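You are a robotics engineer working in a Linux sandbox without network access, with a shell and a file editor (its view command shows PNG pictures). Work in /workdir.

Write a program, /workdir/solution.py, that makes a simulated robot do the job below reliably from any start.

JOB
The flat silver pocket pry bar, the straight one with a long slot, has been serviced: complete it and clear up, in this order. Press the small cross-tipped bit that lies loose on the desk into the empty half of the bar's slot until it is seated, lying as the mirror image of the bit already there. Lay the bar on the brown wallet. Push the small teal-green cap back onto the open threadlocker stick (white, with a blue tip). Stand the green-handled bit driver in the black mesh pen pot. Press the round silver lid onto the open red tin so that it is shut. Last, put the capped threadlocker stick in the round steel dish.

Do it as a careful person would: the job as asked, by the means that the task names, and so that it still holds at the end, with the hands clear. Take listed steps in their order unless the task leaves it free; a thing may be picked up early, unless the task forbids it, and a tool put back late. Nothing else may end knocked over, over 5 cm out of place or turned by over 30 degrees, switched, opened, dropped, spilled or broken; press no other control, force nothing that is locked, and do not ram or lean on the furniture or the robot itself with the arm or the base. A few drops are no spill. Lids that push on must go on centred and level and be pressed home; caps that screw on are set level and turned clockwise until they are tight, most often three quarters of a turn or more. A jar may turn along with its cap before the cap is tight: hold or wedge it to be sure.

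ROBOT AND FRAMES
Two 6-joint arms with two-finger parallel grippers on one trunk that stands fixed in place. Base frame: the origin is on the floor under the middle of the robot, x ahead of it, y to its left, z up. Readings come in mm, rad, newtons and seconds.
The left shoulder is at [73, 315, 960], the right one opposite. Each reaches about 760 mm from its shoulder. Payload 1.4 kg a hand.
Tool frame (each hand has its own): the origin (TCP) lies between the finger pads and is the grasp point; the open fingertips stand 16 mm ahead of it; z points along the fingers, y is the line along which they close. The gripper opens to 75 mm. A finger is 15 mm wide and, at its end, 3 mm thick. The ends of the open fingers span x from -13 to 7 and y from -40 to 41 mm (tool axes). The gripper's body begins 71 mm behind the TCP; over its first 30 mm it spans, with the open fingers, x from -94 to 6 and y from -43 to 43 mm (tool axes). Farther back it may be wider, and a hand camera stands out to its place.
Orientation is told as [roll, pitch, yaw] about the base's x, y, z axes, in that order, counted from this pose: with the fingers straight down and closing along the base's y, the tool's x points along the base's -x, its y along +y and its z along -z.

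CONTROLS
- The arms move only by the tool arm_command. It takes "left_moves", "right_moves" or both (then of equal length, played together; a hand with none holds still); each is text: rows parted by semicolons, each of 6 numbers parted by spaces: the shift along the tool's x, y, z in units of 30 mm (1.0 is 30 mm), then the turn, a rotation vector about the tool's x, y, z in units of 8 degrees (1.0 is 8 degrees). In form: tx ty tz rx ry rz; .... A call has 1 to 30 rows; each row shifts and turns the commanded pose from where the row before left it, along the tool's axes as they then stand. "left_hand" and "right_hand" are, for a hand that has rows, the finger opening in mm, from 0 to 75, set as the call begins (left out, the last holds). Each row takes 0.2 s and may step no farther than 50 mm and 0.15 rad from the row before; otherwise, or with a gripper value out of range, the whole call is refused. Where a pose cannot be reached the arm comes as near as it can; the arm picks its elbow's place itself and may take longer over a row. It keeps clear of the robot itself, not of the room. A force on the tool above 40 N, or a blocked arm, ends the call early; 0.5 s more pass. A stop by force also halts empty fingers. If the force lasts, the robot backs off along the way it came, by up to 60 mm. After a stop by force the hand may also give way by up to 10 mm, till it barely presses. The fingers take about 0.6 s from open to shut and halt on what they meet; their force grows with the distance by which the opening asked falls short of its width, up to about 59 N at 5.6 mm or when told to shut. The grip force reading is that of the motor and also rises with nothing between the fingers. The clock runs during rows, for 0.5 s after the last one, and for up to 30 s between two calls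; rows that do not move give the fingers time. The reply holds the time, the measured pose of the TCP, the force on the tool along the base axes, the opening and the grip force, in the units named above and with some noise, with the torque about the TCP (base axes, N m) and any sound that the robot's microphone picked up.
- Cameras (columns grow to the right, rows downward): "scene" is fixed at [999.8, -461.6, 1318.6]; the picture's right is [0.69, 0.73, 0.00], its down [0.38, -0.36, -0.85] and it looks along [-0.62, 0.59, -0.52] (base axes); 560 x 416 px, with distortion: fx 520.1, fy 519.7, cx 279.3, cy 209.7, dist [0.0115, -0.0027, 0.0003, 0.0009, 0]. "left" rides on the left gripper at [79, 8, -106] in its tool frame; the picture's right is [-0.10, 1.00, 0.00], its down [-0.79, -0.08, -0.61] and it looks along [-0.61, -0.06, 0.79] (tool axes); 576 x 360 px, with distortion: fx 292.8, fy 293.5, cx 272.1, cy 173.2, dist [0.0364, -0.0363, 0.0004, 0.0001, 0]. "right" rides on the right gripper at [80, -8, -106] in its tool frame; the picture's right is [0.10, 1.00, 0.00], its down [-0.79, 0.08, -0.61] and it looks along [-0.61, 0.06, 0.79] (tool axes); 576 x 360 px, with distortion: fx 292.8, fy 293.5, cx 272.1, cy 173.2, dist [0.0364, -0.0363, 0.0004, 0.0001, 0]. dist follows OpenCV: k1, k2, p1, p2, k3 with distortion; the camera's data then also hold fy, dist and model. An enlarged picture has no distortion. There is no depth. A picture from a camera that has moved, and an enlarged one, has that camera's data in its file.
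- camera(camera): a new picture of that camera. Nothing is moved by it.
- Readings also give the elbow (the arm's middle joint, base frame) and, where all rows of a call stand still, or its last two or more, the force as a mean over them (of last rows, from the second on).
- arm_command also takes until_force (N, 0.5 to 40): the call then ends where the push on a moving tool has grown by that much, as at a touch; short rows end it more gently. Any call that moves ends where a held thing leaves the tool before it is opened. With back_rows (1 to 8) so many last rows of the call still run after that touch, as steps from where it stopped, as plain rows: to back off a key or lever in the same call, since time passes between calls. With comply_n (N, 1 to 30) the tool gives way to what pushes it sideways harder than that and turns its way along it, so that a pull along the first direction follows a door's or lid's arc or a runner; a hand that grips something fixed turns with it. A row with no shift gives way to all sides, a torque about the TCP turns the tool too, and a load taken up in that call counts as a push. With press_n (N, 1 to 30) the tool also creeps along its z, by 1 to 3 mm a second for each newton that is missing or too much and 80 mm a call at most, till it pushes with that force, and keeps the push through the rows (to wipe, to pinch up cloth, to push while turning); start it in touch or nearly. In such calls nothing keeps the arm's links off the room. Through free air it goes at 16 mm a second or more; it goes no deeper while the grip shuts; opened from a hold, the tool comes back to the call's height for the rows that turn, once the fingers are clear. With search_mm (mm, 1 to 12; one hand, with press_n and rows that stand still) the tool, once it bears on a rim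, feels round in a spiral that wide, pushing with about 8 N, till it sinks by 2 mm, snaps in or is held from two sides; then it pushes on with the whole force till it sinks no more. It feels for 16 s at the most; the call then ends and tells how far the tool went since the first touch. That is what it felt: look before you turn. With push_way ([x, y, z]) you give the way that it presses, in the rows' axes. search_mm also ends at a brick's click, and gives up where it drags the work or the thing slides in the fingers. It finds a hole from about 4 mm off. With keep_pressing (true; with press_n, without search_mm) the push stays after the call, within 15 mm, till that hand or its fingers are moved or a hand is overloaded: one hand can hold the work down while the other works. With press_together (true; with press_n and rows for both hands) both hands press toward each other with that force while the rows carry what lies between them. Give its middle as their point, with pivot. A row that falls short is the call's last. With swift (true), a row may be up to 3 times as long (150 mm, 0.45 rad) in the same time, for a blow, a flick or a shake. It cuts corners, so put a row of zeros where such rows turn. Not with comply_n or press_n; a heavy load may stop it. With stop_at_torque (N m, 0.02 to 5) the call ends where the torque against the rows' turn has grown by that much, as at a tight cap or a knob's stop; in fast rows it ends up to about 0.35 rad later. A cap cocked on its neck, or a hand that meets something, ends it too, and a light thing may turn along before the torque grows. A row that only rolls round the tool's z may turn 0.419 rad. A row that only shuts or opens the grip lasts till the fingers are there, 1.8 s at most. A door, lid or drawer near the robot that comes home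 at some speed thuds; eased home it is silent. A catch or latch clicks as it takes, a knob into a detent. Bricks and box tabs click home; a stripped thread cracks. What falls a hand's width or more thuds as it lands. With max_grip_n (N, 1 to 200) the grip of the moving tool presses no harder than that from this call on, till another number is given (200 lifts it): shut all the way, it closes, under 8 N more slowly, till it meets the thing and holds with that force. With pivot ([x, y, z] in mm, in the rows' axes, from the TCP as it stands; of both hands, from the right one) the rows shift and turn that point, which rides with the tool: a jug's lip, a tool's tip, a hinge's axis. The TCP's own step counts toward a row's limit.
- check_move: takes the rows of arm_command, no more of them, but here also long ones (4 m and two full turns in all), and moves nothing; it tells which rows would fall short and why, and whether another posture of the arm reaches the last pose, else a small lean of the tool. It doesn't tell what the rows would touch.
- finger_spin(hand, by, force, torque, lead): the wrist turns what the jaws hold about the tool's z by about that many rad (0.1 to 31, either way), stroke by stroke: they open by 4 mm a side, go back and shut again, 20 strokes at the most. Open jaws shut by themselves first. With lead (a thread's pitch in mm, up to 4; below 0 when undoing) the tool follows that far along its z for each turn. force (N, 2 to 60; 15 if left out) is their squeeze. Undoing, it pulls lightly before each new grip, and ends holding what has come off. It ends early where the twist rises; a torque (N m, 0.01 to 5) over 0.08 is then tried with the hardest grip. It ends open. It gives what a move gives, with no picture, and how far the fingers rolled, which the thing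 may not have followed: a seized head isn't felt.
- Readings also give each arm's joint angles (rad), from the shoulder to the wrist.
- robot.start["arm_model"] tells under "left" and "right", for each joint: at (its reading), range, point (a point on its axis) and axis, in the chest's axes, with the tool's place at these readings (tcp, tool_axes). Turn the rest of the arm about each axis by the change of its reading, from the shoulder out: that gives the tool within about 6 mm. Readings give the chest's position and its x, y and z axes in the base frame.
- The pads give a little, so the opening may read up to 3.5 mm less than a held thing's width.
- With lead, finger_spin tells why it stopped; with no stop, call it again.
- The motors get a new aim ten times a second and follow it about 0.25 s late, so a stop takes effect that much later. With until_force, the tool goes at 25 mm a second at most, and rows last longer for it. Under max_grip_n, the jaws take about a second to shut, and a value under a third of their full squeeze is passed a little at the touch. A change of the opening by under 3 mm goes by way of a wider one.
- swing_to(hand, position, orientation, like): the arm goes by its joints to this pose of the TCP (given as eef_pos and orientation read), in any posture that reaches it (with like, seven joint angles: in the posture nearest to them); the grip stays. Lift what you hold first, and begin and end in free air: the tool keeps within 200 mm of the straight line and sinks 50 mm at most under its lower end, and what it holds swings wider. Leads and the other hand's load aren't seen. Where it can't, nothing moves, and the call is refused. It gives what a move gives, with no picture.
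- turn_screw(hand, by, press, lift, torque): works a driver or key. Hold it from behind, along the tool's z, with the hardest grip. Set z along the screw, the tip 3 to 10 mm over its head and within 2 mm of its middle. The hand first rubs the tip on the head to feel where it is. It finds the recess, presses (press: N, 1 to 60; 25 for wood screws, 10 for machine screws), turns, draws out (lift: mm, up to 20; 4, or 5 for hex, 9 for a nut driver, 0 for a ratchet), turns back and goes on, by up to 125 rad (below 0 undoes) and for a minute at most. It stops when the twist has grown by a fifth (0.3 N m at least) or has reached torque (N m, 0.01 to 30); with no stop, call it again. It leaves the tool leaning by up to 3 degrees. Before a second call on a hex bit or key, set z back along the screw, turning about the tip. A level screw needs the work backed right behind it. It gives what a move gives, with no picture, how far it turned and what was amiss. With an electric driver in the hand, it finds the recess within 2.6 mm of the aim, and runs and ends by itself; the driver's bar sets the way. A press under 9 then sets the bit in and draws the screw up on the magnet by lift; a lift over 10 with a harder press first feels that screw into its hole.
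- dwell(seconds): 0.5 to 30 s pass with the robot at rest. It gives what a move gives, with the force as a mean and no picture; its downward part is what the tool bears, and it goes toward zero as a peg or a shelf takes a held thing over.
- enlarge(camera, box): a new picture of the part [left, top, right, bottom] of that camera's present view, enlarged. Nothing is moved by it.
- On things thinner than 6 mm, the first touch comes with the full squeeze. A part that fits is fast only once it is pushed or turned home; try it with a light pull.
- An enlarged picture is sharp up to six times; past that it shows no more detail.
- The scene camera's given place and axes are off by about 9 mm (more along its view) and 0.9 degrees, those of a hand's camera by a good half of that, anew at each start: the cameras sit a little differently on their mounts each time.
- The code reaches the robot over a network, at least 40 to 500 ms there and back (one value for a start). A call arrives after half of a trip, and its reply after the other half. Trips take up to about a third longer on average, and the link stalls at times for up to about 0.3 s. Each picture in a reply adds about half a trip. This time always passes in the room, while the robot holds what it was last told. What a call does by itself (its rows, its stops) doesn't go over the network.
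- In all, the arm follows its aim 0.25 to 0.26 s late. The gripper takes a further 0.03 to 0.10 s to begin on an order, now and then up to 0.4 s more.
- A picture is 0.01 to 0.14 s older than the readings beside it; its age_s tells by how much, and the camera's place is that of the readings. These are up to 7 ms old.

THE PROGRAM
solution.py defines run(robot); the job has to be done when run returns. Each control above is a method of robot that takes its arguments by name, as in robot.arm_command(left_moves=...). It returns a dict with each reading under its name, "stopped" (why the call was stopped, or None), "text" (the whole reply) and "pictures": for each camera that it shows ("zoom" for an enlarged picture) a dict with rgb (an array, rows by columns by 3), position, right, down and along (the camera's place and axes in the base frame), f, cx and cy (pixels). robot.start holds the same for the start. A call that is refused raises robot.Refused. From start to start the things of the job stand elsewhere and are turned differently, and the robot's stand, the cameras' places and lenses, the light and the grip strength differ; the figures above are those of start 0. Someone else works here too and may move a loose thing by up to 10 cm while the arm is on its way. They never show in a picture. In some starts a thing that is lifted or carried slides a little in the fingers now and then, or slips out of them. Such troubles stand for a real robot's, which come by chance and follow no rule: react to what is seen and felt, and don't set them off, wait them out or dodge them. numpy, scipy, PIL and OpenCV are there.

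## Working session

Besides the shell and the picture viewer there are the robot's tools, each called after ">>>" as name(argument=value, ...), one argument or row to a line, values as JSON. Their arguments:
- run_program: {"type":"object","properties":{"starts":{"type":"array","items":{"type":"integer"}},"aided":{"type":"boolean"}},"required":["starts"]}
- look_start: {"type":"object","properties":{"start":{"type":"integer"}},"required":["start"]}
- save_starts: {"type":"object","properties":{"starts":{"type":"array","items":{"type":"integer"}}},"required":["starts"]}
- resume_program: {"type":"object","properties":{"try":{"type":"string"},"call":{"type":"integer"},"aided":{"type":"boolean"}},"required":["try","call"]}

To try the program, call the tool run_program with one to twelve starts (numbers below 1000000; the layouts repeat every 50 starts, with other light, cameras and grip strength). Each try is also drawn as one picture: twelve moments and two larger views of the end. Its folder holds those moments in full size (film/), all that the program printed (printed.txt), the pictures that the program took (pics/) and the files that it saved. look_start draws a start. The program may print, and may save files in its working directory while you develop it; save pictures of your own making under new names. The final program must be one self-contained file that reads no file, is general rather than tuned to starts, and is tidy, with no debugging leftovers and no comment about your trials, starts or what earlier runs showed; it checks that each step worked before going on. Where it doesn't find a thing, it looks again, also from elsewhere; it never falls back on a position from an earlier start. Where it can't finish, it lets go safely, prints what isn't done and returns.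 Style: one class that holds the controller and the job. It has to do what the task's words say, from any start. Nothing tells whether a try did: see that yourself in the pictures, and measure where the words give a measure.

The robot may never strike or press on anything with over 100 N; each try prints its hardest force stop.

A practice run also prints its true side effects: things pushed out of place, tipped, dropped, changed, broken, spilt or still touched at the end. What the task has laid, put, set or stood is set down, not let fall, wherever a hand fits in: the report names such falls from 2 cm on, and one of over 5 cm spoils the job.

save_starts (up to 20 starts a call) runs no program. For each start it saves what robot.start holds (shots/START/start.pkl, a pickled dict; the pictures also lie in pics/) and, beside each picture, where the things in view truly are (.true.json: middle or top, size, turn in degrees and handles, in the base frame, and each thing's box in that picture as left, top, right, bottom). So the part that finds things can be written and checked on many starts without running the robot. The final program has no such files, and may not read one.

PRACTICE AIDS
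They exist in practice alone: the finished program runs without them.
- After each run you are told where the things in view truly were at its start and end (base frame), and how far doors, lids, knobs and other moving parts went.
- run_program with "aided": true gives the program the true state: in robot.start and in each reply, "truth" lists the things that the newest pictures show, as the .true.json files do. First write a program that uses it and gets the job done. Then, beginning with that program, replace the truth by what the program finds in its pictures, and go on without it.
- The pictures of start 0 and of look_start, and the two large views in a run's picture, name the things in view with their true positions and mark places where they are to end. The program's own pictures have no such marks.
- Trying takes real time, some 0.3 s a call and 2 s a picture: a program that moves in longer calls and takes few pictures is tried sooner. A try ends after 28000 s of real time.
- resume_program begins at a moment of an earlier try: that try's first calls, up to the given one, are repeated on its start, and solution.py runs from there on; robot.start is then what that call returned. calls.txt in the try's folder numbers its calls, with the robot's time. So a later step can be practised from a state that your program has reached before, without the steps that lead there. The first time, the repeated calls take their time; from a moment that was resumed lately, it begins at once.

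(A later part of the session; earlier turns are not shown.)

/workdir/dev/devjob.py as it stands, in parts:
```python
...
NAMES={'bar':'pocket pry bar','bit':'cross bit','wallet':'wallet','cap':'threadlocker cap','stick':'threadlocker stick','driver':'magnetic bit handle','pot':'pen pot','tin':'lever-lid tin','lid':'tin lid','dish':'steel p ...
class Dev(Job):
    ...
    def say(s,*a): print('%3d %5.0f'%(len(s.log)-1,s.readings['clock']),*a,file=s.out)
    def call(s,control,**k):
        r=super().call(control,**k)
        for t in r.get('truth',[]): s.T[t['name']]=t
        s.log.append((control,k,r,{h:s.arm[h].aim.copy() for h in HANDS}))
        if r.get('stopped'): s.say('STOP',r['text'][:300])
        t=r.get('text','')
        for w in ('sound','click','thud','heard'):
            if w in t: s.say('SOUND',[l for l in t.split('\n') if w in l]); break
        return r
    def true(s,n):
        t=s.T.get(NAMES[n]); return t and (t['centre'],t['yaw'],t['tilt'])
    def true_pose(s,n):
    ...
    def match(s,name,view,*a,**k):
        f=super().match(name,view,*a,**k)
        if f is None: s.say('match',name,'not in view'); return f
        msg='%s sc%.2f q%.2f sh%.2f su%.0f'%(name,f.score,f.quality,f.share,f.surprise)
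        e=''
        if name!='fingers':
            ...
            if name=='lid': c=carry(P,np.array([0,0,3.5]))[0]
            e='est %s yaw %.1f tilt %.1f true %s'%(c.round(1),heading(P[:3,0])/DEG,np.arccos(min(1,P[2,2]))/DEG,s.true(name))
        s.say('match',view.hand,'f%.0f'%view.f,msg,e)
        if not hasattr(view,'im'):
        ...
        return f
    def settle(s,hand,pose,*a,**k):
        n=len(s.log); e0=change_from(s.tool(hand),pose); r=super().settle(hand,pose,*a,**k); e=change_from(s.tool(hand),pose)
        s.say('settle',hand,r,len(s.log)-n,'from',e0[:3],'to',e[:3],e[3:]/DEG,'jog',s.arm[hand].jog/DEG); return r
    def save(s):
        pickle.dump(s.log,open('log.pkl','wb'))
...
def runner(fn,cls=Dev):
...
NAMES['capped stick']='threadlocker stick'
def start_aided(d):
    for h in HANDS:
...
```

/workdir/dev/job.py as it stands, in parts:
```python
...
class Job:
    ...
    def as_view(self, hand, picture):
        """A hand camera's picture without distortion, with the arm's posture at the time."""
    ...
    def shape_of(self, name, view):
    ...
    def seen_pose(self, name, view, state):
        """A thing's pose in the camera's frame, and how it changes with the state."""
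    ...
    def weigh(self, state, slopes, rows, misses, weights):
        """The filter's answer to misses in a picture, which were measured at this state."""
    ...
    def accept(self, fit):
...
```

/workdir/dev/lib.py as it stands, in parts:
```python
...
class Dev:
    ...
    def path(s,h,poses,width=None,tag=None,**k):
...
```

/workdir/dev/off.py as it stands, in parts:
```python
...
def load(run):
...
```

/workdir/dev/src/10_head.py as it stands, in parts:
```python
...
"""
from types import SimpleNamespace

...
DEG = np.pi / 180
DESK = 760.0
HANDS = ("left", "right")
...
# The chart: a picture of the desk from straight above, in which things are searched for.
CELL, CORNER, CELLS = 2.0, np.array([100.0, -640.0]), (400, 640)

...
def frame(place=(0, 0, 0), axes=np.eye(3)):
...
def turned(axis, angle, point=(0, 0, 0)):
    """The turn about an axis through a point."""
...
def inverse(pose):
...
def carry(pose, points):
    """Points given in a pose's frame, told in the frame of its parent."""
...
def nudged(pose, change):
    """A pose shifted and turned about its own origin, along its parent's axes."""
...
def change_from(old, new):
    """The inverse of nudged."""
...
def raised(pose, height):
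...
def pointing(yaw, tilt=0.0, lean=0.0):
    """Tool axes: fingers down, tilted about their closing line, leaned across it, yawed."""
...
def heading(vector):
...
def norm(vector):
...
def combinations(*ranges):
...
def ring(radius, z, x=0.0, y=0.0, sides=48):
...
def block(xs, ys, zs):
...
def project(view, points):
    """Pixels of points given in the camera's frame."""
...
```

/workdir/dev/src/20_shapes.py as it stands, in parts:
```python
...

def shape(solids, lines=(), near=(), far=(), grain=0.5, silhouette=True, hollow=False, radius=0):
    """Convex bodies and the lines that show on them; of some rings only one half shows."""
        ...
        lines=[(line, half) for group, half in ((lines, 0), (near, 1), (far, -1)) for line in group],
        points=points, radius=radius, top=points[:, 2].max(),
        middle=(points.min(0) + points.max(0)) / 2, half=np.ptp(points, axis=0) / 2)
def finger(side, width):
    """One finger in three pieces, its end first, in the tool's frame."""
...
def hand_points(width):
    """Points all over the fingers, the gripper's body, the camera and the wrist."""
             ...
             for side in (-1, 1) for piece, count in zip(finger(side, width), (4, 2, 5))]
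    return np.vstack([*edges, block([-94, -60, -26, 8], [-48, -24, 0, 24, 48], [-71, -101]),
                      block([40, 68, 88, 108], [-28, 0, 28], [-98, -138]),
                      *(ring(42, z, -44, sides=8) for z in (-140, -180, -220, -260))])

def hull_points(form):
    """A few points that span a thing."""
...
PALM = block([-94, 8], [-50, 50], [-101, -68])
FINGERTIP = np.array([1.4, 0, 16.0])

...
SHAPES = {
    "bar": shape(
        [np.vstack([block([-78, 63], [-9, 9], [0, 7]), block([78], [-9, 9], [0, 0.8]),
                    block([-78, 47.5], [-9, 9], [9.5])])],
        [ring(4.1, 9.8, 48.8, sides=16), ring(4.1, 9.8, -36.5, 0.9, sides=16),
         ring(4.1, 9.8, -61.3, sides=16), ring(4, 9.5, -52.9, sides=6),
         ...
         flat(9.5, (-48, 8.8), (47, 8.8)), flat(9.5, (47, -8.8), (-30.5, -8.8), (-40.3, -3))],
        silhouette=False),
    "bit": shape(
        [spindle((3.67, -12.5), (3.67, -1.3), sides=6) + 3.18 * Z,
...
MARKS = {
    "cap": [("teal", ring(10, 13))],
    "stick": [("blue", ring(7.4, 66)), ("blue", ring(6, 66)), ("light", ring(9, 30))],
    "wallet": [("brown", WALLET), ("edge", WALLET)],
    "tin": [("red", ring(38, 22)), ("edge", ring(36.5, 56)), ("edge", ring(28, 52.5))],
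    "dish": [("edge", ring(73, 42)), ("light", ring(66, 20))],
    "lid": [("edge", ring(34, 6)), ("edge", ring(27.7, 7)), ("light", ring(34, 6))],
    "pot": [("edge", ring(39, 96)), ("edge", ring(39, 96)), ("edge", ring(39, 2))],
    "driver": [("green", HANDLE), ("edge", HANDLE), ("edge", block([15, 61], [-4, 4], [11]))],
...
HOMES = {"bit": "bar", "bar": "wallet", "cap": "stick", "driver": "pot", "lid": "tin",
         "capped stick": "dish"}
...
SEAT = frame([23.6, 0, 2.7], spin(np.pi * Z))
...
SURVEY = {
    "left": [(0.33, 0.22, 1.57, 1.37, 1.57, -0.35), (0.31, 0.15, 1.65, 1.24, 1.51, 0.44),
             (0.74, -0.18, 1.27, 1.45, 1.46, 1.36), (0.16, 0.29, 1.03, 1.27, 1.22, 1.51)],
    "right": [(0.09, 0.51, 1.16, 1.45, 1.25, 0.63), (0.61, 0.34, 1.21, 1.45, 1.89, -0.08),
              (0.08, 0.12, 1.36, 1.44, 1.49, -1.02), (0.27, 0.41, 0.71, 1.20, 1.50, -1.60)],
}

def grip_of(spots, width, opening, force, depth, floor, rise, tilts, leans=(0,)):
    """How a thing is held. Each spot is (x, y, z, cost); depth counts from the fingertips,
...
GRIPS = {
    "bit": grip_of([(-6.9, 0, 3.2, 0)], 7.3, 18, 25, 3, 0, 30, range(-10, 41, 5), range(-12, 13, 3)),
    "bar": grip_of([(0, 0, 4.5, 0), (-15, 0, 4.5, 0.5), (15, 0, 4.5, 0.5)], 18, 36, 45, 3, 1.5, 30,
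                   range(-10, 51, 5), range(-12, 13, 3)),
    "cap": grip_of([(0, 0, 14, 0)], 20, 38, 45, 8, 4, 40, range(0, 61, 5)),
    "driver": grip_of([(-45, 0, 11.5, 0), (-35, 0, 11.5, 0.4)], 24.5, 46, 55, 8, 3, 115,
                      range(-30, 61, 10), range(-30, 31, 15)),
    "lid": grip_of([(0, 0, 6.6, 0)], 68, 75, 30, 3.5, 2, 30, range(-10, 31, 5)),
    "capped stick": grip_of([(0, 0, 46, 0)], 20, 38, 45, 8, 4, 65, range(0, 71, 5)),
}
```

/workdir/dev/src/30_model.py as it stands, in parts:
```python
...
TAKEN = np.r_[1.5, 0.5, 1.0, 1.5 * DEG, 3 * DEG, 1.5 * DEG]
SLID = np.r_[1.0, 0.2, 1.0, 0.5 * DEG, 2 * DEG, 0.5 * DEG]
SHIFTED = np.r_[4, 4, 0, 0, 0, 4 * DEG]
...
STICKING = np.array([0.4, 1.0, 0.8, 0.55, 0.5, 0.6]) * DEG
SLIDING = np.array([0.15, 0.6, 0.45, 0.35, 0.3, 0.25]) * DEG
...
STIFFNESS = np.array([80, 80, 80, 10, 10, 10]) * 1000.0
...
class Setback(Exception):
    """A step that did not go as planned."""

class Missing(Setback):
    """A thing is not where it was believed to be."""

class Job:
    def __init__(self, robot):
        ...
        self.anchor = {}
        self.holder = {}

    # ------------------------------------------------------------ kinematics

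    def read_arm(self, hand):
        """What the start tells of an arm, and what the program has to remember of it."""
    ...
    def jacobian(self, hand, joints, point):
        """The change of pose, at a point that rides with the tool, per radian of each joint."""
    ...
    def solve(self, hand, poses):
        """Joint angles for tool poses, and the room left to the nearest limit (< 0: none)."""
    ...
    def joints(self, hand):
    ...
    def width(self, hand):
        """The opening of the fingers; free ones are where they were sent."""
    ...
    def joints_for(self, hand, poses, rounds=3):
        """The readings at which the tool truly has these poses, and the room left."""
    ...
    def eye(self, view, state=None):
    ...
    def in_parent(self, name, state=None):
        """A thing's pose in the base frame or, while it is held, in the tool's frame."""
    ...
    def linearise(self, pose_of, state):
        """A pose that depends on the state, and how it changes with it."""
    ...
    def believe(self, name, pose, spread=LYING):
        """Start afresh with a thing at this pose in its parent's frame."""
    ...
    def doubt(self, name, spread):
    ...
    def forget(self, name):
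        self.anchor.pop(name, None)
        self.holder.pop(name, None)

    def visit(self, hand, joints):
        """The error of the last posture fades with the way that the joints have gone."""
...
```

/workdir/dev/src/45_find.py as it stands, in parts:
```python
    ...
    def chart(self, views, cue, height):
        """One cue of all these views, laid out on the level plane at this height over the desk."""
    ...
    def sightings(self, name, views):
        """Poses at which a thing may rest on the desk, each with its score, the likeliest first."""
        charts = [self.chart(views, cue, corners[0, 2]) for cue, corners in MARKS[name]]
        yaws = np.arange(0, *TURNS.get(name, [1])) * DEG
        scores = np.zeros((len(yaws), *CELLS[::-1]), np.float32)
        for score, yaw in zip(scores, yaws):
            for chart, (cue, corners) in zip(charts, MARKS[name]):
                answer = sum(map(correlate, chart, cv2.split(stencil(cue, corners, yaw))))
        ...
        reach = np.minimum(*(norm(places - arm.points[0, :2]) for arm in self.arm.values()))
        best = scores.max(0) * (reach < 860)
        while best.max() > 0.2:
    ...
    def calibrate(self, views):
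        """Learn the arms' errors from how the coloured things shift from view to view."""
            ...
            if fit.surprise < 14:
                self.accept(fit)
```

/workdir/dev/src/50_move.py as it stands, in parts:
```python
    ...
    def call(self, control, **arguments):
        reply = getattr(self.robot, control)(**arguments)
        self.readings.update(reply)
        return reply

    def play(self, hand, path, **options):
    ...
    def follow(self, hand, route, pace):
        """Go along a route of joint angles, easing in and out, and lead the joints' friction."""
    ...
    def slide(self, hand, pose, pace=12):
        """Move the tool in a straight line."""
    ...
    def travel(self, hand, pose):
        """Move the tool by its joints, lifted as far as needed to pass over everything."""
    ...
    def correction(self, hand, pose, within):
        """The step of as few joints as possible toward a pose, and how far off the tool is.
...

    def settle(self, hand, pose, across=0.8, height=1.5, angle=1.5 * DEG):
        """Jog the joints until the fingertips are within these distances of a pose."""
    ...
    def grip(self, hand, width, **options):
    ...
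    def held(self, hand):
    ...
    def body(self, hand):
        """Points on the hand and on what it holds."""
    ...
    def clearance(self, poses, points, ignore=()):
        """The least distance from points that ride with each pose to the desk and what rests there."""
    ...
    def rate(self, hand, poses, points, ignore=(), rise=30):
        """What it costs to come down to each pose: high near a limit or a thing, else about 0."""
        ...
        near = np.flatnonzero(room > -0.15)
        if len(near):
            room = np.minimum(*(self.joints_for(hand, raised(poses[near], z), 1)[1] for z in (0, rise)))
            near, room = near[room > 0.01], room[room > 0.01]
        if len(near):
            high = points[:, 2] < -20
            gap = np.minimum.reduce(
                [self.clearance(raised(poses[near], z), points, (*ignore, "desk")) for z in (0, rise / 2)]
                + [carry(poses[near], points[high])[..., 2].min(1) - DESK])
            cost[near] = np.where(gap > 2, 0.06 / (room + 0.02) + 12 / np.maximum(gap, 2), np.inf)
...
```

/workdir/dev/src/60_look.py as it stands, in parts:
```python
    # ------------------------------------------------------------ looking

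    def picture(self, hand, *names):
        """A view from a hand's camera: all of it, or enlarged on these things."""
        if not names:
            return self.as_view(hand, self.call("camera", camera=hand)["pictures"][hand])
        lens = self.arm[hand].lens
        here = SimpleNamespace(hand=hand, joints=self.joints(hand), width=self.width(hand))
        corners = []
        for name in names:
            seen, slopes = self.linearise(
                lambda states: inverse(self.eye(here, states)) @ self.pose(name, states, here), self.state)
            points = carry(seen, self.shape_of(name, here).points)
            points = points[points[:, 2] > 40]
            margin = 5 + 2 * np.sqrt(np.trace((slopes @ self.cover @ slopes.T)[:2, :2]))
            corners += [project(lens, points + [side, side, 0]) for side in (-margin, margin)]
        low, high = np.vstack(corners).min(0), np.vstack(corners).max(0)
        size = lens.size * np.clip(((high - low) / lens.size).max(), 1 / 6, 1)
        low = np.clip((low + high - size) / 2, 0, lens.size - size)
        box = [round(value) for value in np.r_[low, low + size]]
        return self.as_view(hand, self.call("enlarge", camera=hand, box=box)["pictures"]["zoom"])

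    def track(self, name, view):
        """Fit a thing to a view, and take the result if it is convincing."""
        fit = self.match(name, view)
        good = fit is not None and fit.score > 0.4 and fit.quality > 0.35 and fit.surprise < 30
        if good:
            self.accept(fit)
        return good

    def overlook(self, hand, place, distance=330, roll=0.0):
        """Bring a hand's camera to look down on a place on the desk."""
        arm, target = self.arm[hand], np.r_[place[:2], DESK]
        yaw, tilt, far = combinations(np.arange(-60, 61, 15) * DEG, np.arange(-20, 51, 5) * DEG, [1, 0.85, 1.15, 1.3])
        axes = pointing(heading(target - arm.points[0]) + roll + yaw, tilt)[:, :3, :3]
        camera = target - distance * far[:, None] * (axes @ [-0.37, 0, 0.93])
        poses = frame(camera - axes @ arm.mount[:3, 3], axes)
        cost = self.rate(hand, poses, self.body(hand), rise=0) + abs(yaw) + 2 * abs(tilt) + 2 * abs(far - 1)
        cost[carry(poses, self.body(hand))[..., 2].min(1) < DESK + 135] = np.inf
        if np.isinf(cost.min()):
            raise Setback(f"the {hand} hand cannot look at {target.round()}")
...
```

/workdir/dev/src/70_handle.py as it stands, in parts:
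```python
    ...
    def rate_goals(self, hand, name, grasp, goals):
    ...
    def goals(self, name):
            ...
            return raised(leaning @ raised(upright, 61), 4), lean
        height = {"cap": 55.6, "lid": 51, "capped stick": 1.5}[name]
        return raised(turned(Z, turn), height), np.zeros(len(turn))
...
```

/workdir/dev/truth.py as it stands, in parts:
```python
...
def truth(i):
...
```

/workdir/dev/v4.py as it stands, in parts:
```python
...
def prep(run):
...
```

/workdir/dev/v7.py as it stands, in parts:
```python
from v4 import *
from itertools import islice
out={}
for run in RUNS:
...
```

```bash
cd /workdir && python - <<'E'
def sub(p,*pairs):
    s=open(p).read()
    for a,b in pairs:
        assert a in s,(p,a); s=s.replace(a,b)
    open(p,'w').write(s)
def cut(p,a,b,new):
    s=open(p).read(); i=s.index(a); k=s.index(b,i) if b else len(s); open(p,'w').write(s[:i]+new+s[k:])
open('dev/ed.py','w').write('''def sub(p,*pairs):
    p='/workdir/dev/src/'+p if '/' not in p else p
    s=open(p).read()
    for a,b in pairs:
        assert a in s,(p,a); s=s.replace(a,b)
    open(p,'w').write(s)
def cut(p,a,b,new):
    p='/workdir/dev/src/'+p if '/' not in p else p
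    s=open(p).read(); i=s.index(a); k=s.index(b,i) if b else len(s); open(p,'w').write(s[:i]+new+s[k:])
''')
sub('dev/src/10_head.py',('from types import','from itertools import islice\nfrom types import'),('np.array([100.0, -640.0]), (400, 640)','np.array([130.0, -640.0]), (390, 640)'))
sub('dev/src/45_find.py',('reach < 860','reach < 830'),('''                self.accept(fit)

''','''                self.accept(fit)
        self.anchor.clear()

'''))
sub('dev/src/20_shapes.py',
 ('''block([40, 68, 88, 108], [-28, 0, 28], [-98, -138]),''','''*(block([x], [-26, 0, 26], [z]) for x, z in ((60, -118), (97, -91), (113, -112), (78, -140))),'''),
 ('silhouette=True, hollow=False, radius=0):','silhouette=True, hollow=False, radius=0, focus=None):'),
 ('points=points, radius=radius,','points=points, focus=points if focus is None else focus, radius=radius,'),
 ('''        silhouette=False),
    "bit"''','''        silhouette=False, focus=block([-32, 54], [-9, 9], [9.5])),
    "bit"'''),
 ('range(0, 61, 5)),\n    "driver"','range(0, 56, 5)),\n    "driver"'),
 ('grip_of([(0, 0, 14, 0)]','grip_of([(0, 0, 14, 0), (0, 0, 19, 0.7)]'),
 ('''[(-45, 0, 11.5, 0), (-35, 0, 11.5, 0.4)], 24.5''','''[(-45, 0, 11.5, 0), (-35, 0, 11.5, 0.4), (-22, 0, 11.5, 1.0)], 24.5'''),
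 ('grip_of([(0, 0, 46, 0)], 20','grip_of([(0, 0, 46, 0), (0, 0, 68, 0.6)], 20'),
 ('''    "tin": [("red", ring(38, 22)), ("edge", ring(36.5, 56)), ("edge", ring(28, 52.5))],
    "dish": [("edge", ring(73, 42)), ("light", ring(66, 20))],
    "lid": [("edge", ring(34, 6)), ("edge", ring(27.7, 7)), ("light", ring(34, 6))],
''','''    "tin": [("red", ring(38, 22)), ("edge", ring(36.5, 56)), ("edge", ring(28, 52.5))],
    "lid": [("edge", ring(34, 6)), ("edge", ring(27.7, 7)), ("light", ring(34, 6))],
    "dish": [("edge", ring(73, 42)), ("light", ring(66, 20))],
'''),
 ('''TURNS =''','''LATER_MARKS = {"capped stick": [("teal", ring(10, 70)), ("teal", ring(9, 70)), ("light", ring(9, 30))]}
TURNS ='''))
sub('dev/src/45_find.py',('''        charts = [self.chart(views, cue, corners[0, 2]) for cue, corners in MARKS[name]]
''','''        marks = (MARKS | LATER_MARKS)[name]
        charts = [self.chart(views, cue, corners[0, 2]) for cue, corners in marks]
'''),('zip(charts, MARKS[name])','zip(charts, marks)'))
cut('dev/src/30_model.py','class Missing','class Job','')
sub('dev/src/30_model.py',('''        self.holder = {}
''','''        self.holder = {}
        self.last_seen = {}
        self.taken_at = {}
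        self.snaps = 0
'''),('''        self.anchor.pop(name, None)
        self.holder.pop(name, None)
''','''        if name in self.anchor:
            self.last_seen[name] = self.pose(name)[:3, 3]
        self.anchor.pop(name, None)
        self.holder.pop(name, None)
'''))
sub('dev/src/50_move.py',('''        self.readings.update(reply)
''','''        self.readings.update(reply)
        self.snaps += any(word in str(reply.get("heard")) for word in ("snap", "click"))
'''))
cut('dev/src/50_move.py','    def settle','    def grip','''    def settle(self, hand, pose, across, height=1.5):
        """Jog the joints until the fingertips are within these distances of a pose."""
        arm, within = self.arm[hand], np.r_[across, across, height, np.full(3, 1.5 * DEG)]
        if self.correction(hand, pose, within)[1] < 1:
            return False
        if norm(change_from(self.tool(hand), pose)[:3]) > 6:
            self.slide(hand, pose, 8)
        for _ in range(12):
            step, miss = self.correction(hand, pose, within)
            if miss < 1:
                break
            before, sense = self.joints(hand), np.sign(step)
            goal = before + step
            jog = goal + sense * arm.jog
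            self.play(hand, [jog, goal + sense * SLIDING * np.clip(abs(step) / STICKING, 0, 1), goal, goal])
            short = (goal - self.joints(hand)) * sense
            arm.jog = np.clip(arm.jog + 0.5 * np.clip(short, -0.3 * DEG, 0.3 * DEG), SLIDING, 1.6 * STICKING)
        return True

    def sunk(self, hand, pose):
        """How far the fingertips are below those of a pose."""
        return (carry(pose, FINGERTIP) - carry(self.tool(hand), FINGERTIP))[0, 2]

    def relax(self, hand):
        """Take the load off the arm: command it to where it is."""
        self.play(hand, np.linspace(self.solve(hand, self.arm[hand].aim)[0], self.joints(hand), 4)[1:])

    def descend(self, hand, pose, beyond):
        """Come straight down through a pose, by this much at most; whether something stopped it."""
        while (sunk := self.sunk(hand, pose)) < beyond - 1:
            goal = raised(pose, -min(sunk + 4, beyond + 1))
            step = self.correction(hand, goal, np.r_[1, 1, 0.5, np.full(3, 2 * DEG)])[0]
            goal, sense = self.joints(hand) + step, np.sign(step)
            self.play(hand, [goal - step / 2 + sense * STICKING, goal + sense * SLIDING, goal + sense * SLIDING])
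            if self.sunk(hand, pose) < sunk + 0.7:
                return True
        return False

    def press(self, hand, pose, newtons):
        """Push straight down on what the hand touches, harder and harder; whether it snapped home."""
        snaps = self.snaps
        for force in np.arange(4, newtons + 1, 4):
            sunk = self.sunk(hand, pose)
            goal = self.joints_for(hand, raised(pose, -sunk - 1))[0]
            give = -self.jacobian(hand, goal, carry(pose, FINGERTIP)[0])[2] / STIFFNESS
            start, goal = self.solve(hand, self.arm[hand].aim)[0], goal + give * force
            self.play(hand, [*np.linspace(start, goal, 3)[1:], goal])
            if self.snaps > snaps or self.sunk(hand, pose) > 6:
                break
        self.relax(hand)
        return self.snaps > snaps

''')
cut('dev/src/50_move.py','        if len(near):\n            high',None,'''        if len(near):
            gap = np.minimum.reduce(
                [self.clearance(raised(poses[near], z), points, (*ignore, "desk")) for z in (0, rise / 2)]
                + [self.clearance(poses[near], hand_points(75)[48:][hand_points(75)[48:, 2] < -70])])
            cost[near] = np.where(gap > 2, 0.06 / (room + 0.02) + 12 / np.maximum(gap, 2), np.inf)
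        return cost

''')
sub('dev/src/50_move.py',('hand_points(75)[48:][hand_points(75)[48:, 2] < -70]','HOUSING'))
cut('dev/src/20_shapes.py','    return np.vstack([*edges','def hull_points','''    return np.vstack([*edges, HOUSING])


''')
sub('dev/src/20_shapes.py',('''FINGERTIP =''','''HOUSING = np.vstack([block([-94, -60, -26, 8], [-48, -24, 0, 24, 48], [-71, -101]),
                     *(block([x], [-26, 0, 26], [z]) for x, z in ((60, -118), (97, -91), (113, -112), (78, -140))),
                     *(ring(42, z, -44, sides=8) for z in (-140, -180, -220, -260))])
FINGERTIP ='''))
open('dev/src/60_look.py','w').write('''    # ------------------------------------------------------------ looking

    def picture(self, hand, name=None, margin=6.0):
        """A view from a hand's camera: all of it, or enlarged on a thing."""
        if name is None:
            return self.as_view(hand, self.call("camera", camera=hand)["pictures"][hand])
        lens = self.arm[hand].lens
        here = SimpleNamespace(hand=hand, joints=self.joints(hand), width=self.width(hand))
        seen, slopes = self.seen_pose(name, here, self.state)
        points = carry(seen, self.shape_of(name, here).focus)
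        margin += 2 * np.sqrt(np.trace((slopes @ self.cover @ slopes.T)[:2, :2]))
        pixels = np.vstack([project(lens, points + [side, side, 0]) for side in (-margin, margin)])
        low, high = np.clip([pixels.min(0), pixels.max(0)], 0, lens.size)
        size = lens.size * np.clip(((high - low) / lens.size).max(), 1 / 6, 1)
        low = np.clip((low + high - size) / 2, 0, lens.size - size)
        box = [round(value) for value in np.r_[low, low + size]]
        return self.as_view(hand, self.call("enlarge", camera=hand, box=box)["pictures"]["zoom"])

    @staticmethod
    def convincing(fit):
        return fit is not None and fit.score > 0.4 and fit.quality > 0.3 and fit.surprise < 30

    def track(self, name, view):
        """Fit a thing to a view, and take the result if it is convincing."""
        fit = self.match(name, view)
        if self.convincing(fit):
            self.accept(fit)
        return self.convincing(fit)

    def look(self, hand, name):
        """Measure a thing in an enlarged picture; it may have shifted since it was last seen."""
        view = self.picture(hand, name)
        fit, cover = self.match(name, view), self.cover.copy()
        if not self.convincing(fit) or fit.score < 0.6:
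            self.doubt(name, 3 * SLID if name in self.holder else SHIFTED)
            second = self.match(name, view)
            if self.convincing(second) and not (self.convincing(fit) and fit.score > second.score - 0.06):
                fit = second
        self.cover = cover
        if self.convincing(fit):
            self.accept(fit)
        elif name not in self.holder:
            self.forget(name)
            raise Setback(f"the {name} is not where it was")
        return self.convincing(fit)

    def lift(self, hand):
        """Raise a hand by its shoulder until it is above all that may stand on the desk."""
        route = self.joints(hand) - np.outer(np.arange(0, 0.5, 0.02), np.eye(6)[1])
        route = route[route[:, 1] > self.arm[hand].limits[1, 0]]
        low = np.sum(carry(self.tool(hand, route), self.body(hand))[..., 2].min(1) < HIGH)
        if low:
            self.follow(hand, route[:low + 1][-1:], 25)

    def park(self, hand):
        """Lift a hand and swing it out to its own side."""
        arm = self.arm[hand]
        if not arm.parked:
            swing = arm.at[0] + arm.axes[0, 2] * (0.6 * arm.side - heading(arm.tool[:3, 3] - arm.points[0]))
            self.lift(hand)
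            self.travel(hand, self.tool(hand, np.r_[swing, arm.at[1] - 0.2, arm.at[2:]]))
            arm.parked = True

    def use(self, hand):
        self.park(HANDS[hand == "left"])

    def overlook(self, place, aside=0.0):
        """Bring the better placed camera to look down on a place; gives its hand."""
        best = np.inf, None, None
        for hand, arm in self.arm.items():
            target = np.r_[place[:2], DESK]
            yaw, tilt, far = combinations(np.arange(-90, 91, 15) * DEG, np.arange(-20, 51, 5) * DEG, [1, 1.15, 1.3, 1.5])
            axes = pointing(heading(target - arm.points[0]) + yaw, tilt)[:, :3, :3]
            camera = target - 290 * far[:, None] * (axes @ [-0.37, 0, 0.93])
            poses = frame(camera - axes @ arm.mount[:3, 3], axes)
            cost = self.rate(hand, poses, self.body(hand), rise=0) + abs(yaw - aside) + 2 * abs(tilt) + 2 * far
            cost += norm(target - arm.points[0]) / 400 + 0.2 * arm.parked
            cost[carry(poses, self.body(hand))[..., 2].min(1) < HIGH] = np.inf
            best = min(best, (cost.min(), hand, poses[cost.argmin()]), key=lambda option: option[0])
        _, hand, pose = best
        if hand is None:
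            raise Setback("a place on the desk is out of sight")
        self.use(hand)
        self.lift(hand)
        self.travel(hand, pose)
        return hand

    def survey(self, swing=0.0):
        """Pictures of the whole desk, from the hands that are empty."""
        views = []
        for hand in (hand for hand in HANDS if not self.held(hand)):
            self.use(hand)
            self.lift(hand)
            for posture in SURVEY[hand]:
                self.follow(hand, [posture + swing * np.eye(6)[0]], 38)
                if self.width(hand) > 70:
                    self.track("fingers", self.picture(hand, "fingers"))
                if self.width(hand) > 1:
                    self.grip(hand, 0)
                views.append(self.picture(hand))
        return views

    def confirm(self, name, pose):
        """Check a sighting from close by, lying either way round."""
        self.believe(name, pose)
        view, best = self.picture(self.overlook(pose[:3, 3]), name), (0, None, None)
        for way in [pose] if SHAPES[name].radius else [pose, pose @ turned(Z, np.pi)]:
            self.believe(name, way)
            fit = self.match(name, view)
            if self.convincing(fit) and fit.score + fit.quality > best[0]:
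                best = fit.score + fit.quality, way, fit
        if best[0]:
            self.anchor[name] = best[1]
            self.accept(best[2])
        else:
            del self.anchor[name]
        return best[0] > 0

    def outlooks(self, name):
        """Ever wider sets of views in which to search for a thing."""
        if name in self.last_seen:
            yield [self.picture(self.overlook(self.last_seen[name], aside)) for aside in (-0.8, 0.8)]
        for swing in (0.0, 0.25, -0.25):
            yield self.survey(swing)

    def search(self, name, outlooks):
        for views in outlooks:
            if any(self.confirm(name, pose) for _, pose in islice(self.sightings(name, views), 3)):
                return True
        return False

    def need(self, *names):
        for name in names:
            if name not in self.anchor and not self.search(name, self.outlooks(name)):
                raise Setback(f"the {name} is nowhere to be seen")

    def find_all(self):
        """Survey the desk. The bar and the bit are checked from close by, which tells their ends."""
        for hand in HANDS:
            self.lift(hand)
        views = self.survey()
        self.calibrate(views)
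        for name in MARKS:
            if name in ("bar", "bit"):
                self.search(name, [views])
            else:
                for _, pose in islice(self.sightings(name, views), 1):
                    self.believe(name, pose)
                    if not sum(self.track(name, view) for view in views):
                        self.forget(name)

''')
sub('dev/src/10_head.py',('HANDS = ','HIGH = DESK + 135\nHANDS = '))
cut('dev/src/70_handle.py','        height = {"cap"',None,'''        if name == "capped stick":
            turn, far, way = combinations(turn[::2], [0, 20, 38], turn[::4])
            places = np.c_[far * np.cos(way), far * np.sin(way), np.full(len(far), 1.5)]
            return frame(places) @ turned(Z, turn), far / 50
        return raised(turned(Z, turn), {"cap": 55.6, "lid": 46}[name]), np.zeros(len(turn))

    def align(self, hand, pose_of, names, across, height=1.5):
        """Look and correct in turn, until a look leaves nothing to correct."""
        self.settle(hand, pose_of(), 1.5 * across, height)
        for _ in range(3):
            for name in names:
                self.look(hand, name)
            if not self.settle(hand, pose_of(), across, height):
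                break

    def feel_desk(self, hand):
        """Tell the filter that the fingertips touch the desk."""
        self.visit(hand, self.joints(hand))
        tool, slopes = self.linearise(lambda states: self.tool(hand, None, states), self.state)
        tips = carry(tool, np.vstack([finger(side, self.width(hand))[0][:4] for side in (-1, 1)]))
        tip = tips[tips[:, 2].argmin()]
        fit = self.weigh(self.state, slopes, np.r_[Z, np.cross(tip - tool[:3, 3], Z)][None],
                         DESK - tip[2:], np.array([4.0]))
        if fit.surprise < 16:
            self.accept(fit)

    def pick(self, name):
        """Pick a thing up, with a grasp that suits its home."""
        def above(height):
            return raised(self.pose(name) @ grasp, height)

        (hand, grasp), grip = self.plan(name), GRIPS[name]
        top = max(SHAPES[name].top - carry(grasp, FINGERTIP)[0, 2], 0)
        self.use(hand)
        self.grip(hand, grip.opening)
        self.travel(hand, above(top + 40))
        self.look(hand, name)
        self.align(hand, lambda: above(top + 8), [name], 1.3, 3)
        if grip.floor:
            self.align(hand, lambda: above(0), [name], 1.3, 1.3)
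        else:
            self.settle(hand, above(3), 1.0)
            if self.descend(hand, above(0), 8):
                self.feel_desk(hand)
            self.relax(hand)
            self.look(hand, name)
        self.grip(hand, 0, max_grip_n=grip.force)
        self.take(name, hand)
        self.slide(hand, raised(self.tool(hand), 15), 6)
        if not self.holds(hand):
            raise Setback(f"the {name} was not caught")

    def take(self, name, hand):
        """From now on the thing rides with the tool, between whose fingers it has been centred."""
        pose = inverse(self.tool(hand)) @ self.pose(name)
        if not SHAPES[name].radius:
            side = np.sign(pose[1, 1])
            pose = nudged(pose, np.r_[0, 0, 0, np.cross(pose[:3, 1], side * Y)])
        middle = carry(pose, SHAPES[name].middle)[0]
        self.taken_at[name], self.holder[name] = self.pose(name), hand
        self.believe(name, nudged(pose, -middle[1] * np.eye(6)[1]), TAKEN)

    def holds(self, hand):
        """Whether the fingers stand as far apart as what they should hold is wide."""
        return any(-6 < self.width(hand) - GRIPS[name].width < 4 for name in self.held(hand))

    def bring(self, name):
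        """Fetch a thing, carry it above its home and measure both; gives the hand and the goal."""
        self.need(name, HOMES[name])
        if name not in self.holder:
            self.pick(name)
        hand, home = self.holder[name], HOMES[name]
        goals, costs = self.goals(name)
        costs = costs + self.rate_goals(hand, name, inverse(self.in_parent(name)), goals)
        if np.isinf(costs.min()):
            self.put_back(name)
            raise Setback(f"the {name} cannot be taken to the {home} as it is held")
        goal = goals[costs.argmin()]
        self.use(hand)
        self.travel(hand, self.tool_for(name, goal, GRIPS[name].rise))
        self.doubt(name, SLID)
        self.look(hand, name)
        self.look(hand, home)
        return hand, goal

    def tool_for(self, name, goal, height=0.0):
        """The tool's pose that holds a thing this high above its goal."""
        return raised(self.pose(HOMES[name]) @ goal @ inverse(self.in_parent(name)), height)

    def release(self, name, opening, rise):
        """Let go of a thing and take the fingers away from it."""
        hand, pose = self.holder[name], self.pose(name)
        self.relax(hand)
        del self.holder[name]
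        self.believe(name, pose, TAKEN)
        self.grip(hand, opening)
        self.slide(hand, raised(self.tool(hand), rise), 8)

    def set_down(self, name, pose, rise):
        """Lower a held thing until it is borne, with the tool about at this pose, and let go."""
        hand = self.holder[name]
        self.settle(hand, raised(pose, 5), 2, 2)
        self.descend(hand, pose, 8)
        self.release(name, GRIPS[name].opening, rise)

    def put_back(self, name):
        """Set a held thing down where it was taken from."""
        pose = self.taken_at[name] @ inverse(self.in_parent(name))
        self.travel(self.holder[name], raised(pose, 35))
        self.set_down(name, pose, SHAPES[name].top + 10)
        self.forget(name)

    def push_home(self, hand, name, spot, axes, newtons):
        """Press on a spot of a thing with the shut fingertips; whether it snapped home."""
        pose = frame(carry(self.pose(name), spot)[0] - axes @ FINGERTIP, axes)
        self.grip(hand, 0)
        self.travel(hand, raised(pose, 12))
        self.settle(hand, raised(pose, 4), 0.9)
        snaps = self.snaps
        self.descend(hand, pose, 8)
        self.press(hand, pose, newtons)
        self.slide(hand, raised(self.tool(hand), 30), 8)
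        return self.snaps > snaps

''')
open('dev/src/80_job.py','w').write('''    # ------------------------------------------------------------ the job

    def seat_bit(self):
        hand, goal = self.bring("bit")
        self.align(hand, lambda: self.tool_for("bit", goal, 13), ["bit", "bar"], 1.2)
        self.align(hand, lambda: self.tool_for("bit", goal, 8.8), ["bit", "bar"], 0.7, 0.9)
        axes = self.tool(hand)[:3, :3]
        self.release("bit", 12, 20)
        self.believe("bit", self.pose("bar") @ raised(SEAT, 2), np.r_[1.5, 1.5, 1.5, 0.05, 0.05, 0.05])
        self.look(hand, "bit")
        if not self.push_home(hand, "bit", np.array([-6.0, 0, 6.4]), axes, 24):
            raise Setback("the bit did not snap in")
        self.forget("bit")

    def lay_bar(self):
        hand, goal = self.bring("bar")
        self.set_down("bar", self.tool_for("bar", goal), 40)
        self.look(hand, "bar")

    def cap_stick(self):
        hand, goal = self.bring("cap")
        self.align(hand, lambda: self.tool_for("cap", goal, 22), ["cap", "stick"], 1.2)
        self.align(hand, lambda: self.tool_for("cap", goal, 15.5), ["cap", "stick"], 0.7)
        pose, snaps = self.tool_for("cap", goal), self.snaps
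        self.descend(hand, pose, 3)
        self.press(hand, pose, 28)
        self.release("cap", 38, 45)
        self.believe("capped stick", self.pose("stick"), SLID * [1, 5, 0.1, 0.2, 0.2, 0.2])
        self.forget("cap")
        self.forget("stick")
        self.look(hand, "capped stick")

    def stand_driver(self):
        hand, goal = self.bring("driver")
        self.set_down("driver", self.tool_for("driver", goal), 50)
        self.forget("driver")

    def shut_tin(self):
        hand, goal = self.bring("lid")
        self.align(hand, lambda: self.tool_for("lid", goal, 18), ["lid", "tin"], 1.2)
        self.align(hand, lambda: self.tool_for("lid", goal, 11), ["lid", "tin"], 0.7)
        axes = self.tool(hand)[:3, :3]
        self.descend(hand, self.tool_for("lid", goal), 0)
        self.release("lid", 75, 25)
        self.believe("lid", self.pose("tin") @ raised(goal, 4), np.r_[1.5, 1.5, 3, 0.05, 0.05, 0.01])
        self.look(hand, "lid")
        self.push_home(hand, "lid", np.array([0, 0, 1.5]), axes, 32)
        self.doubt("lid", np.r_[1.5, 1.5, 3, 0.05, 0.05, 0.01])
        self.look(hand, "lid")

    def put_stick(self):
        hand, goal = self.bring("capped stick")
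        self.set_down("capped stick", self.tool_for("capped stick", goal), 55)
        self.look(hand, "capped stick")

    def recover(self):
        """After a setback: notice what has slipped out, and get the hands out of the way."""
        for hand in HANDS:
            if not self.holds(hand):
                for name in self.held(hand):
                    self.forget(name)
            if not self.arm[hand].parked:
                self.lift(hand)

    def attempt(self, step):
        for _ in range(4):
            try:
                step()
                return True
            except Setback as setback:
                print(setback)
                self.recover()
        return False

    def work(self):
        steps = {"press the bit into the bar": self.seat_bit, "lay the bar on the wallet": self.lay_bar,
                 "cap the stick": self.cap_stick, "stand the driver in the pot": self.stand_driver,
                 "shut the tin": self.shut_tin, "put the stick in the dish": self.put_stick}
        self.find_all()
        for words, step in list(steps.items()):
            if not self.attempt(step):
                break
            del steps[words]
        for name in list(self.holder):
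            self.put_back(name)
        for hand in HANDS:
            self.park(hand)
        print("Not done: " + "; ".join(steps) if steps else "All done.")


def run(robot):
    Job(robot).work()
''')
# dev wrapper
s=open('dev/devjob.py').read()
s=s[:s.index('def start_aided')]
s=s.replace("""        t=r.get('text','')
        for w in ('sound','click','thud','heard'):
            if w in t: s.say('SOUND',[l for l in t.split('\\n') if w in l]); break
""","""        if r.get('heard'): s.say('SOUND',r['heard'])
""")
s=s.replace("""        s.say('settle',hand,r,len(s.log)-n,'from',e0[:3],'to',e[:3],e[3:]/DEG,'jog',s.arm[hand].jog/DEG); return r
""","""        if r: s.say('settle',len(s.log)-n,'from',e0[:3].round(1),'to',e[:3].round(1),(e[3:]/DEG).round(1))
        return r
    def play(s,hand,path,**k):
        super().play(hand,path,**k)
        if s.ref is not None: s.say('   ',(carry(s.tool(hand),FINGERTIP)-carry(s.ref,FINGERTIP))[0].round(1),'F',s.readings[hand+'_wrist_force'],*[(n,s.true(n)) for n in s.watch])
    ref=None; watch=[]
    def descend(s,hand,pose,*a):
        s.ref=pose; r=super().descend(hand,pose,*a); s.ref=None; s.say('descend',r); return r
    def press(s,hand,pose,*a):
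        s.ref=pose; r=super().press(hand,pose,*a); s.ref=None; s.say('press',r); return r
    def plan(s,name):
        t=time.time(); h,g=super().plan(name); s.say('PLAN',name,h,'tilt %.0f'%(np.arccos(-g[2,2])/DEG),g[:3,3].round(),'%.1fs'%(time.time()-t)); return h,g
    def take(s,name,hand):
        s.say('TAKE',name,'width',s.width(hand),(inverse(s.tool(hand))@s.pose(name))[:3,3].round(1)); super().take(name,hand)
    def release(s,name,*a):
        h=s.holder[name]; s.say('RELEASE',name,(inverse(s.pose(HOMES[name]))@s.pose(name))[:3,3].round(1) if HOMES[name] in s.anchor else ''); super().release(name,*a)
    def recover(s):
        s.say('SETBACK',repr(sys.exc_info()[1])); super().recover()
    def attempt(s,step):
        s.say('STEP',step.__name__); r=super().attempt(step); s.save(); return r
    def find_all(s):
        s.quiet=True; super().find_all(); s.quiet=False; s.say('found',list(s.anchor))
    quiet=False
""")
s=s.replace("""        f=super().match(name,view,*a,**k)
""","""        f=super().match(name,view,*a,**k)
        if s.quiet and view.f<330: return f
""")
s=s.replace("'est %s yaw %.1f tilt %.1f true %s'","'est %s %.0f %.0f true %s'").replace("s.say('match',view.hand,","s.say('match',view.hand[0],")
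s=s.replace("return t and (t['centre'],t['yaw'],t['tilt'])","return t and '[%d %d %d] %d %d'%(*t['centre'],t['yaw'],t['tilt'])")
open('dev/devjob.py','w').write(s)
E
cat > solution.py <<'E'
import sys; sys.path.insert(0,'/workdir/dev')
from devjob import *
run=runner(lambda d:d.work())
E
cat > dev/t8.py <<'E'
from off import *
import time
from v4 import prep
j,V,T=prep('013_start1'); j.readings.update(pickle.load(open('/workdir/runs/013_start1/log.pkl','rb'))[0][2])
NAMES['capped stick']=NAMES['stick']
for s in map(int,sys.argv[1:]) if sys.argv[1:] else range(40):
    T=truth(s); out=[]; j.anchor={}
    for n in NAMES:
        if NAMES[n] in T and n!='capped stick': j.believe(n,true_pose(T,n))
    t=time.time()
    for n in GRIPS:
        if n=='capped stick': j.believe(n,j.pose('stick')); j.forget('stick')
        if n not in j.anchor: continue
        try:
            h,g=j.plan(n); z=g[:3,2]; out.append('%s:%s %.0f'%(n[:3],h[0],np.arccos(-z[2])/DEG))
        except Setback as e: out.append(n[:3]+':NONE')
        j.forget(n)
    print(s,*out,'%.1fs'%(time.time()-t),flush=True)
E
cd dev && python t8.py 3 5 34 12 13 14 17 30 38 1 8 9 19 27 32 35
```

```text
3 bit:l 0 bar:l 0 cap:r 25 dri:r 31 lid:l 0 cap:l 45 8.2s
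5 bit:l 0 bar:l 0 cap:r 0 dri:r 15 lid:l 0 cap:l 35 8.9s
34 bit:l 25 bar:l 20 cap:NONE dri:r 10 lid:l 0 cap:l 55 5.5s
12 bit:l 5 bar:l 30 cap:r 35 dri:NONE lid:l 0 cap:l 50 10.0s
13 bit:l 15 bar:l 15 cap:l 45 dri:NONE lid:l 0 cap:l 60 5.4s
14 bit:l 0 bar:l 0 cap:r 25 dri:NONE lid:l 0 cap:l 35 5.8s
17 bit:l 0 bar:l 25 cap:r 25 dri:NONE lid:l 0 cap:l 45 8.7s
30 bit:l 5 bar:l 15 cap:r 25 dri:NONE lid:l 0 cap:l 60 5.7s
38 bit:l 10 bar:l 30 cap:r 40 dri:NONE lid:l 0 cap:l 55 4.8s
1 bit:l 0 bar:l 10 cap:r 15 dri:r 0 lid:l 0 cap:l 65 3.5s
8 bit:l 10 bar:l 10 cap:r 20 dri:r 10 lid:l 0 cap:NONE 3.2s
9 bit:l 0 bar:l 25 cap:r 0 dri:r 30 lid:r 0 cap:l 55 4.9s
19 bit:l 0 bar:l 0 cap:r 0 dri:r 0 lid:l 0 cap:l 60 4.1s
27 bit:l 10 bar:l 10 cap:r 35 dri:r 10 lid:r 0 cap:l 60 3.5s
32 bit:l 5 bar:l 0 cap:r 25 dri:r 10 lid:l 5 cap:NONE 4.3s
35 bit:l 0 bar:l 15 cap:r 0 dri:r 10 lid:r 0 cap:l 55 4.5s
```

>>> run_program(
  starts=[3,5],
  aided=true,
)

```text
start 3: the program ran to its end; ended at 566 s after 292 calls; force stops 0; side effects: none; picture: runs/014_start3/film.png
truly, at the start (base frame, mm): pocket pry bar middle [482.0, 340.0, 764.0], turned -47.0 degrees; wallet middle [536.0, 168.0, 769.0], turned -133.0 degrees; threadlocker stick middle [562.0, -121.0, 794.0], turned -33.0 degrees; magnetic bit handle middle [466.0, -68.0, 771.0], turned -24.0 degrees; pen pot middle [718.0, -148.0, 809.0], turned -175.0 degrees; lever-lid tin middle [357.0, 12.0, 789.0], turned -128.0 degrees; steel parts dish middle [664.0, 42.0, 781.0], turned 165.0 degrees; pry bar cover plate middle [473.0, 349.0, 768.0], turned -47.0 degrees; flat bit middle [474.0, 348.0, 766.0], turned -47.0 degrees; socket-end screw middle [440.0, 385.0, 767.0], turned -47.0 degrees; cross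 bit middle [411.0, 213.0, 763.0], turned -45.0 degrees; tip-end screw middle [515.0, 304.0, 767.0], turned -47.0 degrees; tin lid middle [346.0, 177.0, 764.0], turned -45.0 degrees; threadlocker cap middle [573.0, -63.0, 772.0], turned -45.0 degrees
truly, at the end (base frame, mm): pocket pry bar middle [532.0, 168.0, 782.0], turned 48.0 degrees; wallet middle [536.0, 168.0, 769.0], turned -133.0 degrees; threadlocker stick middle [564.0, -120.0, 794.0], turned -33.0 degrees; magnetic bit handle middle [472.0, -73.0, 771.0], turned -21.0 degrees; pen pot middle [718.0, -148.0, 809.0], turned -175.0 degrees; lever-lid tin middle [358.0, 14.0, 789.0], turned -127.0 degrees; steel parts dish middle [664.0, 42.0, 781.0], turned 165.0 degrees; vernier calliper middle [76.0, 574.0, 763.0], turned -45.0 degrees; calliper slide middle [51.0, 616.0, 764.0], slid to -0.0 (shut 0.0, open 100.0); tin lid middle [346.0, 177.0, 764.0], turned -45.0 degrees; cross bit middle [548.0, 185.0, 783.0], turned 48.0 degrees; pry bar cover plate middle [524.0, 159.0, 786.0], turned 48.0 degrees; flat bit middle [525.0, 160.0, 784.0], turned 48.0 degrees; polishing cloth middle [424.0, 892.0, 761.0]
truly, parts that move: calliper slide slides from 0 (shut) to 100 (open) mm: -0 at the start, -0 to -0 on the way, -0 at the end
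the pot is not where it was
the pot is not where it was
the pot is not where it was
the pot is not where it was
Not done: stand the driver in the pot; shut the tin; put the stick in the dish

start 5: the program ran to its end; ended at 381 s after 233 calls; force stops 0; side effects: none; picture: runs/014_start5/film.png
truly, at the start (base frame, mm): pocket pry bar middle [412.0, 341.0, 764.0], turned -47.0 degrees; wallet middle [491.0, 156.0, 769.0], turned 43.0 degrees; threadlocker stick middle [431.0, -137.0, 794.0], turned -91.0 degrees; magnetic bit handle middle [370.0, -69.0, 771.0], turned 139.0 degrees; pen pot middle [606.0, -231.0, 809.0], turned -53.0 degrees; lever-lid tin middle [309.0, 84.0, 789.0], turned 139.0 degrees; steel parts dish middle [591.0, 24.0, 781.0], turned 42.0 degrees; tip-end screw middle [445.0, 305.0, 767.0], turned -47.0 degrees; pry bar cover plate middle [403.0, 350.0, 768.0], turned -47.0 degrees; flat bit middle [404.0, 349.0, 766.0], turned -47.0 degrees; notch screw middle [387.0, 368.0, 767.0], turned -47.0 degrees; socket-end screw middle [370.0, 386.0, 767.0], turned -47.0 degrees; cross bit middle [341.0, 214.0, 763.0], turned -45.0 degrees; tin lid middle [276.0, 177.0, 764.0], turned -45.0 degrees; threadlocker cap middle [503.0, -62.0, 772.0], turned -45.0 degrees; wristwatch middle [743.0, 474.0, 765.0], turned -48.0 degrees
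truly, at the end (base frame, mm): pocket pry bar middle [487.0, 154.0, 782.0], turned 43.0 degrees; wallet middle [491.0, 155.0, 769.0], turned 43.0 degrees; threadlocker stick middle [442.0, -138.0, 794.0], turned -91.0 degrees; magnetic bit handle middle [353.0, -73.0, 771.0], turned 162.0 degrees; pen pot middle [606.0, -231.0, 809.0], turned -53.0 degrees; lever-lid tin middle [309.0, 84.0, 789.0], turned 139.0 degrees; steel parts dish middle [591.0, 24.0, 781.0], turned 42.0 degrees; tin lid middle [276.0, 177.0, 764.0], turned -45.0 degrees; threadlocker cap middle [442.0, -138.0, 827.0], turned -37.0 degrees; tip-end screw middle [523.0, 187.0, 785.0], turned 43.0 degrees; cross bit middle [504.0, 170.0, 784.0], turned 43.0 degrees; vernier calliper middle [6.0, 574.0, 763.0], turned -45.0 degrees; flat bit middle [479.0, 146.0, 784.0], turned 43.0 degrees; pry bar cover plate middle [478.0, 146.0, 786.0], turned 43.0 degrees; notch screw middle [460.0, 129.0, 785.0], turned 43.0 degrees; socket-end screw middle [442.0, 112.0, 785.0], turned 43.0 degrees
truly, parts that move: calliper slide slides from 0 (shut) to 100 (open) mm: -0 at the start, -0 to -0 on the way, -0 at the end
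/workdir/dev/devjob.py:59: RuntimeWarning: invalid value encountered in arccos
  t=time.time(); h,g=super().plan(name); s.say('PLAN',name,h,'tilt %.0f'%(np.arccos(-g[2,2])/DEG),g[:3,3].round(),'%.1fs'%(time.time()-t)); return h,g
the pot is not where it was
the pot is not where it was
the pot is not where it was
the pot is not where it was
Not done: stand the driver in the pot; shut the tin; put the stick in the dish
```

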